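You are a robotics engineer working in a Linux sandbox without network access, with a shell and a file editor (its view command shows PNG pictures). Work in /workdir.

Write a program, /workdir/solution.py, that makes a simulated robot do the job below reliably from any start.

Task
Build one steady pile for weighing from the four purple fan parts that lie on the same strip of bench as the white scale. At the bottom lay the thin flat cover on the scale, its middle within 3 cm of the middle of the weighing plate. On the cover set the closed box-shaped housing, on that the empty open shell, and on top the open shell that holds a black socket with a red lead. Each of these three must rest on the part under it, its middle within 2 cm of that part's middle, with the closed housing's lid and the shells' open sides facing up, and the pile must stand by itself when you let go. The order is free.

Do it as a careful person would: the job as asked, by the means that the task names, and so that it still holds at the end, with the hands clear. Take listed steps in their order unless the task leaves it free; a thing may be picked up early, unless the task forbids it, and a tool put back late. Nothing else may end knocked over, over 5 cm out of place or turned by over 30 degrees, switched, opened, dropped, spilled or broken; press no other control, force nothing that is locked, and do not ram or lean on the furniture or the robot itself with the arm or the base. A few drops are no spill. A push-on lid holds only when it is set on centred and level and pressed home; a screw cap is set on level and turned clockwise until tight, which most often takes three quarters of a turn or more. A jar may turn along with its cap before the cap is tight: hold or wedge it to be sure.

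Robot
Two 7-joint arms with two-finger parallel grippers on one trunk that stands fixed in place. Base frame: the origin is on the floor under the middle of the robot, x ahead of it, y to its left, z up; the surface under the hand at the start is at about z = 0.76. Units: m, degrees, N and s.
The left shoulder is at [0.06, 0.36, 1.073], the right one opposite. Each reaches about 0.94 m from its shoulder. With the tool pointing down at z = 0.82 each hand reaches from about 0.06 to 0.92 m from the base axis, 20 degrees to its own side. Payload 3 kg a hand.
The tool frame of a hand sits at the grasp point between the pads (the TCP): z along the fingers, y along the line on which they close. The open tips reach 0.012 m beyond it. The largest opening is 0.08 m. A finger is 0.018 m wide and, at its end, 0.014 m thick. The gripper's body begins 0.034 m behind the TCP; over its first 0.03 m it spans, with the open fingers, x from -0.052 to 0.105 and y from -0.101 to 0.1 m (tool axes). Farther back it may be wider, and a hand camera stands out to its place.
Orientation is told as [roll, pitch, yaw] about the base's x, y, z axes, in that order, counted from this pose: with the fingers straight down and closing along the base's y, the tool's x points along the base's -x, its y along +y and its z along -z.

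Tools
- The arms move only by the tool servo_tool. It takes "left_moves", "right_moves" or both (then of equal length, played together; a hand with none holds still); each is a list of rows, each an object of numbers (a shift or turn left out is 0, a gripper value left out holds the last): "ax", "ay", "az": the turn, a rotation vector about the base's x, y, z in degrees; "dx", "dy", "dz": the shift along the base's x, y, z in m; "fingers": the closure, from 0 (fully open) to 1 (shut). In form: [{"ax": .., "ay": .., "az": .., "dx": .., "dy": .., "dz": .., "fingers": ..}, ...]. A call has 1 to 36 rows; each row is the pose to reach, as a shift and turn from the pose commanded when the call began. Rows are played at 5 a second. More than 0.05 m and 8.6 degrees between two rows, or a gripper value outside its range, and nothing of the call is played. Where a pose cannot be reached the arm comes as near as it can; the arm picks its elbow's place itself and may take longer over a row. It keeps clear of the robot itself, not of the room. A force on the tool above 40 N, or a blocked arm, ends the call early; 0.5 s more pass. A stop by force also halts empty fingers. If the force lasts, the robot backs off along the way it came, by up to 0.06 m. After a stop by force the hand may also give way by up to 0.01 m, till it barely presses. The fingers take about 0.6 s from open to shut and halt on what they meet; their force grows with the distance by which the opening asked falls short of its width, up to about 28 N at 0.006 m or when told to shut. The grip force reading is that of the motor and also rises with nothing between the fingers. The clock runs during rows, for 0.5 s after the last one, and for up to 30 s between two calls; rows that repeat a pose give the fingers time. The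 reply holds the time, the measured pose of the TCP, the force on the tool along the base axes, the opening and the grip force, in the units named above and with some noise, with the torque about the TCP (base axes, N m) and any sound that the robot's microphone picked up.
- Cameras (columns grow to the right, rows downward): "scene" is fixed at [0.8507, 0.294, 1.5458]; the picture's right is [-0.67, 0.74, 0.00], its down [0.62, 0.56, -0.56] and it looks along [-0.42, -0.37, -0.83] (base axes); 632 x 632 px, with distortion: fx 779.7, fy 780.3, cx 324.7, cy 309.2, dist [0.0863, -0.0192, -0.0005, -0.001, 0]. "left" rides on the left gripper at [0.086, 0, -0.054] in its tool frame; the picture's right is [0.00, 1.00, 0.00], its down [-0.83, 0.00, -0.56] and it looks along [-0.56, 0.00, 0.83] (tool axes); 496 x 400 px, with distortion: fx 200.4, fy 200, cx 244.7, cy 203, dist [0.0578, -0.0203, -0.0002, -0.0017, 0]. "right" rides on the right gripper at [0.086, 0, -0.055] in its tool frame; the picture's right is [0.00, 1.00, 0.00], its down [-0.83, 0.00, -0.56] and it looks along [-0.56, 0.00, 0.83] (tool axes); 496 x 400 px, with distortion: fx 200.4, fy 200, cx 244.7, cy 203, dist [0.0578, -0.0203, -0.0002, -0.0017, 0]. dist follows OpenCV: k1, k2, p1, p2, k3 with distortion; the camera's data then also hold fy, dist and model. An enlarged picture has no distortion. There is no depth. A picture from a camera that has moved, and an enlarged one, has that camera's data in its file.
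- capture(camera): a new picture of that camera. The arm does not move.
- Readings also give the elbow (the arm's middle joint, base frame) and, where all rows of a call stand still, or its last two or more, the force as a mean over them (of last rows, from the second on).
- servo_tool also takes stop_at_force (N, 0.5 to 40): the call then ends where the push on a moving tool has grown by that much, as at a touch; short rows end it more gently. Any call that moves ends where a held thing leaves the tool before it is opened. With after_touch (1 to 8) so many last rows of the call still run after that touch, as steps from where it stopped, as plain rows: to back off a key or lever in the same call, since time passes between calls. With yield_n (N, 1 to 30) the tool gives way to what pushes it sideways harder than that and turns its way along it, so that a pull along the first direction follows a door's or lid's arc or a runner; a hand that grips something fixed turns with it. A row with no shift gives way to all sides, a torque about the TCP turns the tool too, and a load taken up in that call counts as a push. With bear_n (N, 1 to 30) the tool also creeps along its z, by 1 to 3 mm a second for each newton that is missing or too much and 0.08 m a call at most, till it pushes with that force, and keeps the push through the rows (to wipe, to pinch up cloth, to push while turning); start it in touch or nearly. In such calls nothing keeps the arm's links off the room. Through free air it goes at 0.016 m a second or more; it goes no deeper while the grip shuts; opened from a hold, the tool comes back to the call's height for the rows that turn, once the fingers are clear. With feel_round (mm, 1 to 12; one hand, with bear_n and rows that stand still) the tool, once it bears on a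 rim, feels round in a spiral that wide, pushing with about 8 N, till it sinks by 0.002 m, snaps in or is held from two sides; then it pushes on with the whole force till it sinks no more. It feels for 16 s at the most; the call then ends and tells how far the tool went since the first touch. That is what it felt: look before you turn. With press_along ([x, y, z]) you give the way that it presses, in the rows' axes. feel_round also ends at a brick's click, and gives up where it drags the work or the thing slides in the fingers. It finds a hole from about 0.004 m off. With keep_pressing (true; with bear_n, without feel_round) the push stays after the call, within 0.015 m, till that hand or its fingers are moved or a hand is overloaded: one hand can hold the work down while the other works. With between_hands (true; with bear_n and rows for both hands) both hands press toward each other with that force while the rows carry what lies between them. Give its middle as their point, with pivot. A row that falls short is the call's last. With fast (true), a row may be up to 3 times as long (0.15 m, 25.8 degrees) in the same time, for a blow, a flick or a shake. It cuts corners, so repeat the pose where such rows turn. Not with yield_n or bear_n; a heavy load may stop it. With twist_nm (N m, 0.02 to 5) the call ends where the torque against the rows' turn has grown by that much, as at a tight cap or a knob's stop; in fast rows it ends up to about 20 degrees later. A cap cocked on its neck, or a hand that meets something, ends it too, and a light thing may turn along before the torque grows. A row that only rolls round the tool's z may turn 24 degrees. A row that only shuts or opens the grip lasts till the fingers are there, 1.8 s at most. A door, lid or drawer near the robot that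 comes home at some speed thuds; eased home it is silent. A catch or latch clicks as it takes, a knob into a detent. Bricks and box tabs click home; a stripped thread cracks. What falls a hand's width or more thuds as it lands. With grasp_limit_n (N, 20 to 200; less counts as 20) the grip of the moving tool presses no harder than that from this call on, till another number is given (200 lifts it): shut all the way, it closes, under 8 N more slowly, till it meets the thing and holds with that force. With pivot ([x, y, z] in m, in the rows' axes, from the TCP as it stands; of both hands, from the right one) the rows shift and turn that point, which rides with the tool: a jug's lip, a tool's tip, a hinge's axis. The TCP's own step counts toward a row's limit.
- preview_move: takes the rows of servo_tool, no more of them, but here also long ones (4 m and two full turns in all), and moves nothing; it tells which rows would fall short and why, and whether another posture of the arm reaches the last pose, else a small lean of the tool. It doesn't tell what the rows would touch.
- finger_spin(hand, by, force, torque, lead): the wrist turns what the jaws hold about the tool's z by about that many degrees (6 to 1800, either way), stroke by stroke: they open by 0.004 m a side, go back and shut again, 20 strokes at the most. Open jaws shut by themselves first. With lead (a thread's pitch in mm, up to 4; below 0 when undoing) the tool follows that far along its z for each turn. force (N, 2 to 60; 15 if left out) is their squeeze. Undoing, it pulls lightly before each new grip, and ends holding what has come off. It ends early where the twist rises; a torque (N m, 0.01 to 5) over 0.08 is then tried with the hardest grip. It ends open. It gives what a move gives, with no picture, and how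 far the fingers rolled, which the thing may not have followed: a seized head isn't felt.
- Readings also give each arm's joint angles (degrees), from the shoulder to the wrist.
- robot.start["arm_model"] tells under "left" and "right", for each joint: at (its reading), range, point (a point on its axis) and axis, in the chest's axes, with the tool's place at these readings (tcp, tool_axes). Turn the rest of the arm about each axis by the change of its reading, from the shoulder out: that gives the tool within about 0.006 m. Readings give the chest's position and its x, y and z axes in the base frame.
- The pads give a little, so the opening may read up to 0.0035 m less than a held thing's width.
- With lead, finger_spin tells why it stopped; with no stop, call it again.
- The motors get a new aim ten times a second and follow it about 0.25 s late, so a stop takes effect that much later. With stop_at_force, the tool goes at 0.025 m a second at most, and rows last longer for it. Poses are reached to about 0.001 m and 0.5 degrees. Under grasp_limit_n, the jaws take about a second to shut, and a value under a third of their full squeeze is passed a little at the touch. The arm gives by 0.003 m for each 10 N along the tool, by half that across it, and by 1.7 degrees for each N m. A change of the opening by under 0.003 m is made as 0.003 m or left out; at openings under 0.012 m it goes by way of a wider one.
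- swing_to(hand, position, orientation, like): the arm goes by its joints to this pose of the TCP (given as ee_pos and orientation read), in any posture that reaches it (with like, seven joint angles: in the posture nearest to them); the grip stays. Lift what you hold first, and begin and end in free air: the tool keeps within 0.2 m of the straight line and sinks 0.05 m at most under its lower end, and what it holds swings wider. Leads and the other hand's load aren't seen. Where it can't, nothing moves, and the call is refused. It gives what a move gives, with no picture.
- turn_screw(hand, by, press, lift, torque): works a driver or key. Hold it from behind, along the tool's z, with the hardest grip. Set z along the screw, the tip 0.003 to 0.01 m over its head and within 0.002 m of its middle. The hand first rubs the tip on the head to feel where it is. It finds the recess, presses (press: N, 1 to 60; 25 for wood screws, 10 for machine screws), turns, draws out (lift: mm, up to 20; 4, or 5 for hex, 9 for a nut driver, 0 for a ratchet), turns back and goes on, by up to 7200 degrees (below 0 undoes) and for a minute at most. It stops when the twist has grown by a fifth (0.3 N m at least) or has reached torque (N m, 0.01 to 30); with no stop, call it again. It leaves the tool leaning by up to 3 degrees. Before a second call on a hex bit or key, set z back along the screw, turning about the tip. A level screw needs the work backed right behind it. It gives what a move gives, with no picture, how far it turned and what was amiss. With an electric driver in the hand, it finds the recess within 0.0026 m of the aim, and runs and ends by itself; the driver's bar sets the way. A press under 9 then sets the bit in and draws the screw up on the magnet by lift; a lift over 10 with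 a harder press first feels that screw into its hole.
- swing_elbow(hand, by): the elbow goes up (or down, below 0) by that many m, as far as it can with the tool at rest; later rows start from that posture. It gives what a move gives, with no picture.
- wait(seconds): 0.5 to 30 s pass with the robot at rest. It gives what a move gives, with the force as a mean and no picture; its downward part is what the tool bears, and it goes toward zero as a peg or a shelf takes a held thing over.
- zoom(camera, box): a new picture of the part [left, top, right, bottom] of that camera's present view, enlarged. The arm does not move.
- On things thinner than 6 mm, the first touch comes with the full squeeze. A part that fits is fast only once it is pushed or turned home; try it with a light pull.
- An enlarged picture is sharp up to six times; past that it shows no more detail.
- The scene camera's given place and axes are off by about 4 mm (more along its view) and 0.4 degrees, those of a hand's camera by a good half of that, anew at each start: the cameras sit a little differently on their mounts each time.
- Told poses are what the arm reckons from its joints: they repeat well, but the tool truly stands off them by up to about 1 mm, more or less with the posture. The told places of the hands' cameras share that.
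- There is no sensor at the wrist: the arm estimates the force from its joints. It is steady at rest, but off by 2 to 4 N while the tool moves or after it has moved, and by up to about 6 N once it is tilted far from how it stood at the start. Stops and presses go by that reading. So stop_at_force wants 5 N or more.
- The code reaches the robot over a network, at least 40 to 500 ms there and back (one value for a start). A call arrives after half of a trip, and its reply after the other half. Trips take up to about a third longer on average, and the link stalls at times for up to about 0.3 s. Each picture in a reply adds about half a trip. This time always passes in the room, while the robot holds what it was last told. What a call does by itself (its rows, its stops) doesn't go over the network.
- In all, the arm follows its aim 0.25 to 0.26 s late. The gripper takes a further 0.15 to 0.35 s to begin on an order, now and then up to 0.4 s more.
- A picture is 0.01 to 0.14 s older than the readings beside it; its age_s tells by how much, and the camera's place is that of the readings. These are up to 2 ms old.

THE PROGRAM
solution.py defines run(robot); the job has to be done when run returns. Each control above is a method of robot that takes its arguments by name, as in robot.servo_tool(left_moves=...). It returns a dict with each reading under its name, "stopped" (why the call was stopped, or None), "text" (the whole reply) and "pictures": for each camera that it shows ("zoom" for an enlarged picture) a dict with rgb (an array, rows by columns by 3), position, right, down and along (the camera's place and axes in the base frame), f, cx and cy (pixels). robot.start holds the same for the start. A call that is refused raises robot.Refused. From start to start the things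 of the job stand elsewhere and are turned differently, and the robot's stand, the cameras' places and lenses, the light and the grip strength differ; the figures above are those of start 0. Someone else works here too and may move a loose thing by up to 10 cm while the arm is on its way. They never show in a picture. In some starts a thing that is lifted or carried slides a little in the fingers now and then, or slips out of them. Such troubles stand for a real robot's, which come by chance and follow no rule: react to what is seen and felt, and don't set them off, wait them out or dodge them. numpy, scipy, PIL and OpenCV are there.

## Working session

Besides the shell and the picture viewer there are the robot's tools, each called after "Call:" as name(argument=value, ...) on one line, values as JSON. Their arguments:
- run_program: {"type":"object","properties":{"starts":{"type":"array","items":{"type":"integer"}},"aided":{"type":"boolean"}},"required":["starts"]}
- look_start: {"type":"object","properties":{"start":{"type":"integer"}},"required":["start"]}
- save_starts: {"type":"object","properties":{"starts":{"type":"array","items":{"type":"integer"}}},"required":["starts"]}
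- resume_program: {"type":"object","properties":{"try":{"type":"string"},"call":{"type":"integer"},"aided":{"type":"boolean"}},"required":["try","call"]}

Start 0 reads:
time: 0.0
left_ee_pos: [0.5002, 0.2009, 1.076]
left_orientation: [0.0, 0.0, 0.0]
left_force: [0.0, 0.0, 0.0]
left_torque: [0.0, 0.0, 0.0]
left_finger_gap: 0.08
left_grasp_force: 0.0
left_joint angles: [11.5, -13.9, 7.9, 133.1, 2.2, 60.6, 18.1]
left_elbow: [0.061, 0.348, 1.3989]
right_ee_pos: [0.5088, -0.2135, 1.074]
right_orientation: [0.0, 0.0, 0.0]
right_force: [0.0, 0.0, 0.0]
right_torque: [0.0, 0.0, 0.0]
right_finger_gap: 0.08
right_grasp_force: 0.0
right_joint angles: [10.5, -13.0, 7.2, 132.6, 1.8, 60.4, 16.6]
right_elbow: [0.0662, -0.348, 1.3991]
chest position: [-0.0, -0.0001, 1.0729]
chest axes: [[1.0, 0.0004, 0.0], [-0.0004, 1.0, 0.0], [0.0, 0.0, 1.0]]
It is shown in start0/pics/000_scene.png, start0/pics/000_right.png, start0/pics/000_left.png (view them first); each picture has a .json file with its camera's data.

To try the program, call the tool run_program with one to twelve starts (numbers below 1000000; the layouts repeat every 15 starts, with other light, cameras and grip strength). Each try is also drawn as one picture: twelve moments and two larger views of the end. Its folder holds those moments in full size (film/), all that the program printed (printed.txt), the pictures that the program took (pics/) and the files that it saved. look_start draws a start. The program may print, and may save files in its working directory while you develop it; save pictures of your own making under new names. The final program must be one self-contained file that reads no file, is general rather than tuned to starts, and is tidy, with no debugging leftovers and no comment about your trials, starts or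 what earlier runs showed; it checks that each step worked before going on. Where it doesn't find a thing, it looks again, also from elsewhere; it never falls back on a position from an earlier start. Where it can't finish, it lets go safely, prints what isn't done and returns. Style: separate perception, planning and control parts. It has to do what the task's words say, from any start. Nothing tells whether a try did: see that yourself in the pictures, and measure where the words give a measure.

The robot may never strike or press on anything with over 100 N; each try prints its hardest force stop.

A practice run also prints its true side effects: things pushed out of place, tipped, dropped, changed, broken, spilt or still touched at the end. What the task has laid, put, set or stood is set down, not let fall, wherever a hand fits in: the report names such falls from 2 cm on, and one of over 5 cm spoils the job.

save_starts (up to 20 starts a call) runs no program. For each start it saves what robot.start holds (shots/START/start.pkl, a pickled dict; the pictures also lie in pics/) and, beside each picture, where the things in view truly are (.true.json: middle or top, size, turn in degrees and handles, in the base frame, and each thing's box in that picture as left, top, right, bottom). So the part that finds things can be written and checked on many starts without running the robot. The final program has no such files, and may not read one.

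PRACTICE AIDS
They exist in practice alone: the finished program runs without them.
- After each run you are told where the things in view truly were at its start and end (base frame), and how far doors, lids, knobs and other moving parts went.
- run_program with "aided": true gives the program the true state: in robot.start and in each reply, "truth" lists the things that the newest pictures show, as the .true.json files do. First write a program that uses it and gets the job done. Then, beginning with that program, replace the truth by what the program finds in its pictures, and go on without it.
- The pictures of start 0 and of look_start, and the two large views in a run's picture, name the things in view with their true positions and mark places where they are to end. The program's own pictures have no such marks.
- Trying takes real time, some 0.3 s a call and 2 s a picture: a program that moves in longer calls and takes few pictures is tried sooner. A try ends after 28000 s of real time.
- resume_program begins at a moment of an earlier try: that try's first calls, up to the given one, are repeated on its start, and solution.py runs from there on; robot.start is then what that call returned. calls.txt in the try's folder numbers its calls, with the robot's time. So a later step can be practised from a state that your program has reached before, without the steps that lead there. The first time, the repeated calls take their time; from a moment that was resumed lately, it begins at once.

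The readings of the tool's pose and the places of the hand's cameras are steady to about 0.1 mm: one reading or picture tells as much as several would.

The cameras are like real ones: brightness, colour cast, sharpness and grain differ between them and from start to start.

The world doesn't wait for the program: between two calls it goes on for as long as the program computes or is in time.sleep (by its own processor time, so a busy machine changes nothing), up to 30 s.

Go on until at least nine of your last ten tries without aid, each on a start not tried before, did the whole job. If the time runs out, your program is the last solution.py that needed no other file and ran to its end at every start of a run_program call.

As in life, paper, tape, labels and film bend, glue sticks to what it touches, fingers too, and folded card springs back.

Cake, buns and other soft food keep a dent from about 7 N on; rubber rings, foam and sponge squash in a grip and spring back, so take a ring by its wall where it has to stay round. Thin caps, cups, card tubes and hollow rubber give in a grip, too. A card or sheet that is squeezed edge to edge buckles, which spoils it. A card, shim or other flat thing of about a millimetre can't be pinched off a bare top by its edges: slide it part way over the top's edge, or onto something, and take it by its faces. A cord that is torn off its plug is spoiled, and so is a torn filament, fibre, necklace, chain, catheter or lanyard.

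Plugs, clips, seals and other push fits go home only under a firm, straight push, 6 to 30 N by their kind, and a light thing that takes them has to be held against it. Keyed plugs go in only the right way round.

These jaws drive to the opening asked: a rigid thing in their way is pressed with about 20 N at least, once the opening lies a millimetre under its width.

```bash
cd /workdir; ls -laR . | head -50; cat start0/pics/*.json; nproc; python3 -V
```

```text
.:
total 16
drwxr-xr-x  4 agent agent 4096 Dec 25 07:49 .
drwxr-xr-x 22 root  root  4096 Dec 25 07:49 ..
drwxr-xr-x  2 agent agent 4096 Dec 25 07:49 pics
drwxr-xr-x  3 agent agent 4096 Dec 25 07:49 start0

./pics:
total 8
drwxr-xr-x 2 agent agent 4096 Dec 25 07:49 .
drwxr-xr-x 4 agent agent 4096 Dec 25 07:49 ..

./start0:
total 12
drwxr-xr-x 3 agent agent 4096 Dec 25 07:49 .
drwxr-xr-x 4 agent agent 4096 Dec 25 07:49 ..
drwxr-xr-x 2 agent agent 4096 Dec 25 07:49 pics

./start0/pics:
total 1088
drwxr-xr-x 2 agent agent   4096 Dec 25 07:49 .
drwxr-xr-x 3 agent agent   4096 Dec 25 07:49 ..
-rw-r--r-- 1 agent agent    277 Jan  1  1970 000_left.json
-rw-r--r-- 1 agent agent 290788 Jan  1  1970 000_left.png
-rw-r--r-- 1 agent agent    277 Jan  1  1970 000_right.json
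-rw-r--r-- 1 agent agent 221446 Jan  1  1970 000_right.png
-rw-r--r-- 1 agent agent    276 Jan  1  1970 000_scene.json
-rw-r--r-- 1 agent agent 573710 Jan  1  1970 000_scene.png
{"position": [0.4141, 0.2009, 1.1301], "right": [-0.0015, 1.0, -0.0024], "down": [0.8272, 0.0026, 0.5619], "along": [0.5619, -0.0012, -0.8272], "f": 200.4, "cx": 244.7, "cy": 203.0, "fy": 200.0, "dist": [0.0578, -0.0203, -0.0002, -0.0017, 0], "model": "radial", "age_s": 0.054}{"position": [0.4228, -0.2138, 1.1289], "right": [-0.002, 1.0, -0.0029], "down": [0.8276, 0.0032, 0.5613], "along": [0.5613, -0.0013, -0.8276], "f": 200.4, "cx": 244.7, "cy": 203.0, "fy": 200.0, "dist": [0.0578, -0.0203, -0.0002, -0.0017, 0], "model": "radial", "age_s": 0.046}{"position": [0.8507, 0.294, 1.5458], "right": [-0.6699, 0.7425, 0.0], "down": [0.6155, 0.5553, -0.5594], "along": [-0.4153, -0.3747, -0.8289], "f": 779.7, "cx": 324.7, "cy": 309.2, "fy": 780.3, "dist": [0.0863, -0.0192, -0.0005, -0.001, 0], "model": "radial", "age_s": 0.098}2
Python 3.13.15
```

View /workdir/start0/pics/000_scene.png

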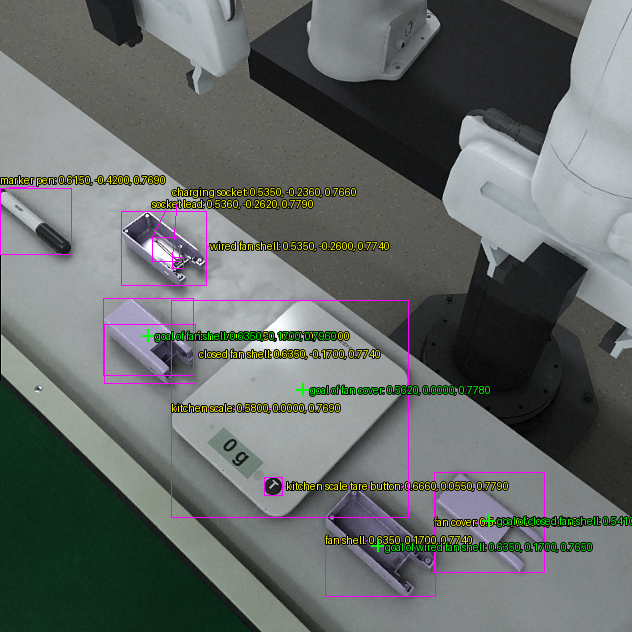

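View /workdir/start0/pics/000_right.png

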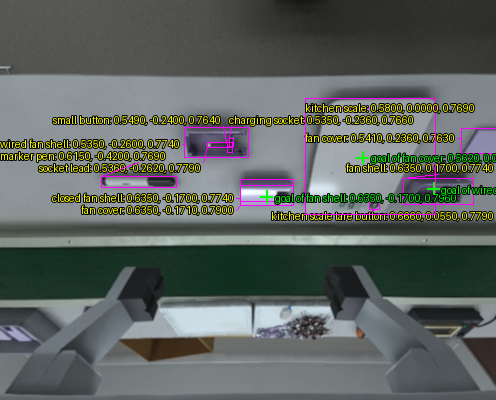

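View /workdir/start0/pics/000_left.png

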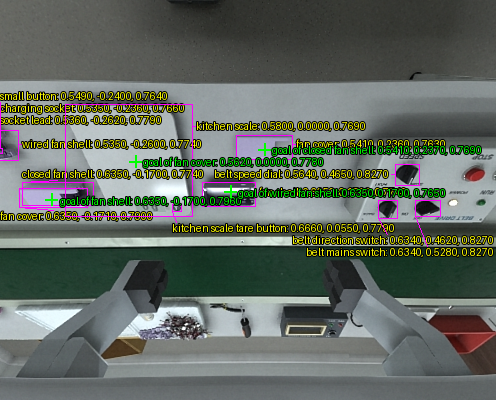

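Call:
save_starts(starts=[0,1,2,3,4,5,6,7,8,9,10,11,12,13,14])

```text
shots/0: start.pkl, pics/000_scene.true.json, pics/000_right.true.json, pics/000_left.true.json
shots/1: start.pkl, pics/000_scene.true.json, pics/000_right.true.json, pics/000_left.true.json
shots/2: start.pkl, pics/000_scene.true.json, pics/000_right.true.json, pics/000_left.true.json
shots/3: start.pkl, pics/000_scene.true.json, pics/000_right.true.json, pics/000_left.true.json
shots/4: start.pkl, pics/000_scene.true.json, pics/000_right.true.json, pics/000_left.true.json
shots/5: start.pkl, pics/000_scene.true.json, pics/000_right.true.json, pics/000_left.true.json
shots/6: start.pkl, pics/000_scene.true.json, pics/000_right.true.json, pics/000_left.true.json
shots/7: start.pkl, pics/000_scene.true.json, pics/000_right.true.json, pics/000_left.true.json
shots/8: start.pkl, pics/000_scene.true.json, pics/000_right.true.json, pics/000_left.true.json
shots/9: start.pkl, pics/000_scene.true.json, pics/000_right.true.json, pics/000_left.true.json
shots/10: start.pkl, pics/000_scene.true.json, pics/000_right.true.json, pics/000_left.true.json
shots/11: start.pkl, pics/000_scene.true.json, pics/000_right.true.json, pics/000_left.true.json
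shots/12: start.pkl, pics/000_scene.true.json, pics/000_right.true.json, pics/000_left.true.json
shots/13: start.pkl, pics/000_scene.true.json, pics/000_right.true.json, pics/000_left.true.json
shots/14: start.pkl, pics/000_scene.true.json, pics/000_right.true.json, pics/000_left.true.json
```

```bash
cd /workdir; ls shots/0/pics; cat shots/0/pics/000_scene.true.json; echo; python3 -c "
import pickle
d=pickle.load(open('shots/0/start.pkl','rb'))
for k,v in d.items():
    if k=='pictures':
        for c,p in v.items(): print(c,{a:(b if a!='rgb' else b.shape) for a,b in p.items()})
    else: print(k,v)
"; pip list 2>/dev/null
```

```text
000_left.json
000_left.png
000_left.true.json
000_right.json
000_right.png
000_right.true.json
000_scene.json
000_scene.png
000_scene.true.json
{"time_s": 0.0, "things": [{"name": "fan cover", "centre": [0.541, 0.236, 0.763], "size": [0.102, 0.044, 0.006], "yaw": 90.0, "tilt": 0, "foot_top_z": [0.76, 0.766], "box": [434, 472, 544, 572]}, {"name": "kitchen scale pan", "top": [0.562, 0.0, 0.778], "size": [0.146, 0.14], "yaw": 90.0}, {"name": "closed fan shell", "centre": [0.635, -0.17, 0.774], "size": [0.105, 0.044, 0.027], "yaw": 90.0, "tilt": 0, "foot_top_z": [0.76, 0.787], "box": [104, 324, 195, 383]}, {"name": "fan shell", "centre": [0.635, 0.17, 0.774], "size": [0.105, 0.044, 0.027], "yaw": 90.0, "tilt": 0, "foot_top_z": [0.76, 0.787], "box": [325, 487, 435, 596]}, {"name": "fan cover", "centre": [0.635, -0.171, 0.79], "size": [0.102, 0.044, 0.006], "yaw": 90.0, "tilt": 0, "foot_top_z": [0.787, 0.793], "box": [103, 298, 193, 375]}, {"name": "wired fan shell", "centre": [0.535, -0.26, 0.774], "size": [0.105, 0.044, 0.027], "yaw": 90.0, "tilt": 0, "foot_top_z": [0.76, 0.787], "box": [121, 211, 206, 285]}, {"name": "socket lead", "centre":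 [0.536, -0.262, 0.779], "moves": "turns", "axis": [-1.0, 0.0, 0.0], "pivot": [0.535, -0.236, 0.772], "now": -80.0, "shut_open": [0.0, 105.0], "box": [152, 237, 179, 261]}, {"name": "charging socket", "centre": [0.535, -0.236, 0.766], "size": [0.006, 0.012, 0.012], "yaw": 90.0, "tilt": 0, "foot_top_z": [0.76, 0.772], "box": [172, 257, 183, 268]}, {"name": "small button", "centre": [0.549, -0.24, 0.764], "size": [0.011, 0.009, 0.005], "yaw": 90.0, "tilt": 0, "foot_top_z": [0.762, 0.767]}, {"name": "belt speed dial", "centre": [0.564, 0.465, 0.827], "handles": [[0.564, 0.465, 0.833]], "moves": "turns", "axis": [0.0, 0.0, -1.0], "pivot": [0.564, 0.465, 0.82], "now": 0.0, "shut_open": [-60.0, 60.0]}, {"name": "kitchen scale tare button", "centre": [0.666, 0.055, 0.779], "handles": [[0.666, 0.055, 0.781]], "moves": "slides", "axis": [0.0, 0.0, -1.0], "now": -0.0, "shut_open": [0.0, 0.002], "box": [264, 477, 282, 495]}, {"name": "kitchen scale", "centre": [0.58, 0.0, 0.769], "size": [0.17, 0.22, 0.018], "yaw": 90.0, "tilt": 0, "foot_top_z": [0.76, 0.778], "box": [171, 300, 408, 517]}, {"name": "marker pen", "centre": [0.615, -0.42, 0.769], "size": [0.135, 0.02, 0.018], "yaw": 90.0, "tilt": 0, "foot_top_z": [0.76, 0.778], "box": [0, 188, 71, 254]}, {"name": "belt direction switch", "centre": [0.634, 0.462, 0.827], "handles": [[0.634, 0.462, 0.833]], "moves": "turns", "axis": [0.0, 0.0, -1.0], "pivot": [0.634, 0.462, 0.82], "now": 0.0, "shut_open": [0.0, 60.0]}, {"name": "belt mains switch", "centre": [0.634, 0.528, 0.827], "handles": [[0.634, 0.528, 0.833]], "moves": "turns", "axis": [0.0, 0.0, -1.0], "pivot": [0.634, 0.528, 0.82], "now": 60.0, "shut_open": [0.0, 60.0]}]}
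stopped None
text time: 0.0
left_ee_pos: [0.5002, 0.2009, 1.076]
left_orientation: [0.0, 0.0, 0.0]
left_force: [0.0, 0.0, 0.0]
left_torque: [0.0, 0.0, 0.0]
left_finger_gap: 0.08
left_grasp_force: 0.0
left_joint angles: [11.5, -13.9, 7.9, 133.1, 2.2, 60.6, 18.1]
left_elbow: [0.061, 0.348, 1.3989]
right_ee_pos: [0.5088, -0.2135, 1.074]
right_orientation: [0.0, 0.0, 0.0]
right_force: [0.0, 0.0, 0.0]
right_torque: [0.0, 0.0, 0.0]
right_finger_gap: 0.08
right_grasp_force: 0.0
right_joint angles: [10.5, -13.0, 7.2, 132.6, 1.8, 60.4, 16.6]
right_elbow: [0.0662, -0.348, 1.3991]
chest position: [-0.0, -0.0001, 1.0729]
chest axes: [[1.0, 0.0004, 0.0], [-0.0004, 1.0, 0.0], [0.0, 0.0, 1.0]]
time 0.0
left_ee_pos [0.5002, 0.2009, 1.076]
left_orientation [0.0, 0.0, 0.0]
left_force [0.0, 0.0, 0.0]
left_torque [0.0, 0.0, 0.0]
left_finger_gap 0.08
left_grasp_force 0.0
left_joint angles [11.5, -13.9, 7.9, 133.1, 2.2, 60.6, 18.1]
left_elbow [0.061, 0.348, 1.3989]
right_ee_pos [0.5088, -0.2135, 1.074]
right_orientation [0.0, 0.0, 0.0]
right_force [0.0, 0.0, 0.0]
right_torque [0.0, 0.0, 0.0]
right_finger_gap 0.08
right_grasp_force 0.0
right_joint angles [10.5, -13.0, 7.2, 132.6, 1.8, 60.4, 16.6]
right_elbow [0.0662, -0.348, 1.3991]
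chest position [-0.0, -0.0001, 1.0729]
chest axes [[1.0, 0.0004, 0.0], [-0.0004, 1.0, 0.0], [0.0, 0.0, 1.0]]
scene {'position': array([0.8507, 0.294 , 1.5458]), 'right': array([-0.6699,  0.7425,  0.    ]), 'down': array([ 0.6155,  0.5553, -0.5594]), 'along': array([-0.4153, -0.3747, -0.8289]), 'f': 779.7, 'cx': 324.7, 'cy': 309.2, 'fy': 780.3, 'dist': array([ 0.0863, -0.0192, -0.0005, -0.001 ,  0.    ]), 'model': 'radial', 'age_s': 0.098, 'rgb': (632, 632, 3)}
right {'position': array([ 0.4228, -0.2138,  1.1289]), 'right': array([-0.002 ,  1.    , -0.0029]), 'down': array([0.8276, 0.0032, 0.5613]), 'along': array([ 0.5613, -0.0013, -0.8276]), 'f': 200.4, 'cx': 244.7, 'cy': 203.0, 'fy': 200.0, 'dist': array([ 0.0578, -0.0203, -0.0002, -0.0017,  0.    ]), 'model': 'radial', 'age_s': 0.046, 'rgb': (400, 496, 3)}
left {'position': array([0.4141, 0.2009, 1.1301]), 'right': array([-0.0015,  1.    , -0.0024]), 'down': array([0.8272, 0.0026, 0.5619]), 'along': array([ 0.5619, -0.0012, -0.8272]), 'f': 200.4, 'cx': 244.7, 'cy': 203.0, 'fy': 200.0, 'dist': array([ 0.0578, -0.0203, -0.0002, -0.0017,  0.    ]), 'model': 'radial', 'age_s': 0.054, 'rgb': (400, 496, 3)}
arm_model {'left': {'at': [11.54, -13.9, 7.93, 133.12, 2.17, 60.65, 18.14], 'range': [[-164.0, 164.0], [-99.0, 99.0], [-164.0, 164.0], [6.0, 174.0], [-164.0, 164.0], [-33.0, 179.0], [-209.0, 119.0]], 'point': [[0.06, 0.36, 0.0], [0.06, 0.36, 0.0], [-0.0144, 0.3752, 0.3068], [0.0611, 0.3482, 0.3264], [0.4166, 0.2282, 0.2101], [0.4166, 0.2282, 0.2101], [0.5002, 0.2008, 0.1032]], 'axis': [[0.0, 0.0, -1.0], [0.2, 0.9798, 0.0], [0.2353, -0.048, -0.9707], [0.3292, 0.9437, 0.0331], [-0.8283, 0.2718, 0.4899], [0.3118, 0.9501, 0.0001], [-0.0004, 0.0, 1.0]], 'slides': [False, False, False, False, False, False, False], 'tcp': [0.5002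, 0.2008, 0.0032], 'tool_axes': [[-1.0, 0.0005, -0.0004], [0.0005, 1.0, 0.0], [0.0004, 0.0, -1.0]]}, 'right': {'at': [10.51, -13.05, 7.19, 132.59, 1.84, 60.39, 16.61], 'range': [[-164.0, 164.0], [-99.0, 99.0], [-164.0, 164.0], [6.0, 174.0], [-164.0, 164.0], [-33.0, 179.0], [-209.0, 119.0]], 'point': [[0.06, -0.36, 0.0], [0.06, -0.36, 0.0], [-0.0102, -0.373, 0.3078], [0.0664, -0.3483, 0.3263], [0.4245, -0.2388, 0.2081], [0.4245, -0.2388, 0.2081], [0.5089, -0.2137, 0.1011]], 'axis': [[0.0, 0.0, 1.0], [-0.1825, 0.9832, 0.0], [-0.222, -0.0412, 0.9742], [-0.3009, 0.9532, -0.0282], [0.833, 0.2483, -0.4944], [-0.2858, 0.9583, -0.0003], [-0.0003, -0.0004, -1.0]], 'slides': [False, False, False, False, False, False, False], 'tcp': [0.5088, -0.2137, 0.0011], 'tool_axes': [[-1.0, 0.0001, 0.0003], [0.0001, 1.0, -0.0004], [-0.0003, -0.0004, -1.0]]}}
```

```bash
cd /workdir; mkdir -p v; python3 -c "
from PIL import Image
for g in range(3):
  W=Image.new('RGB',(632*3,632*2))
  for i in range(6):
    s=g*6+i
    if s>14: break
    W.paste(Image.open(f'shots/{s}/pics/000_scene.png'),(632*(i%3),632*(i//3)))
  W.save(f'v/m{g}.png')
"
```

```text
(no output)
```

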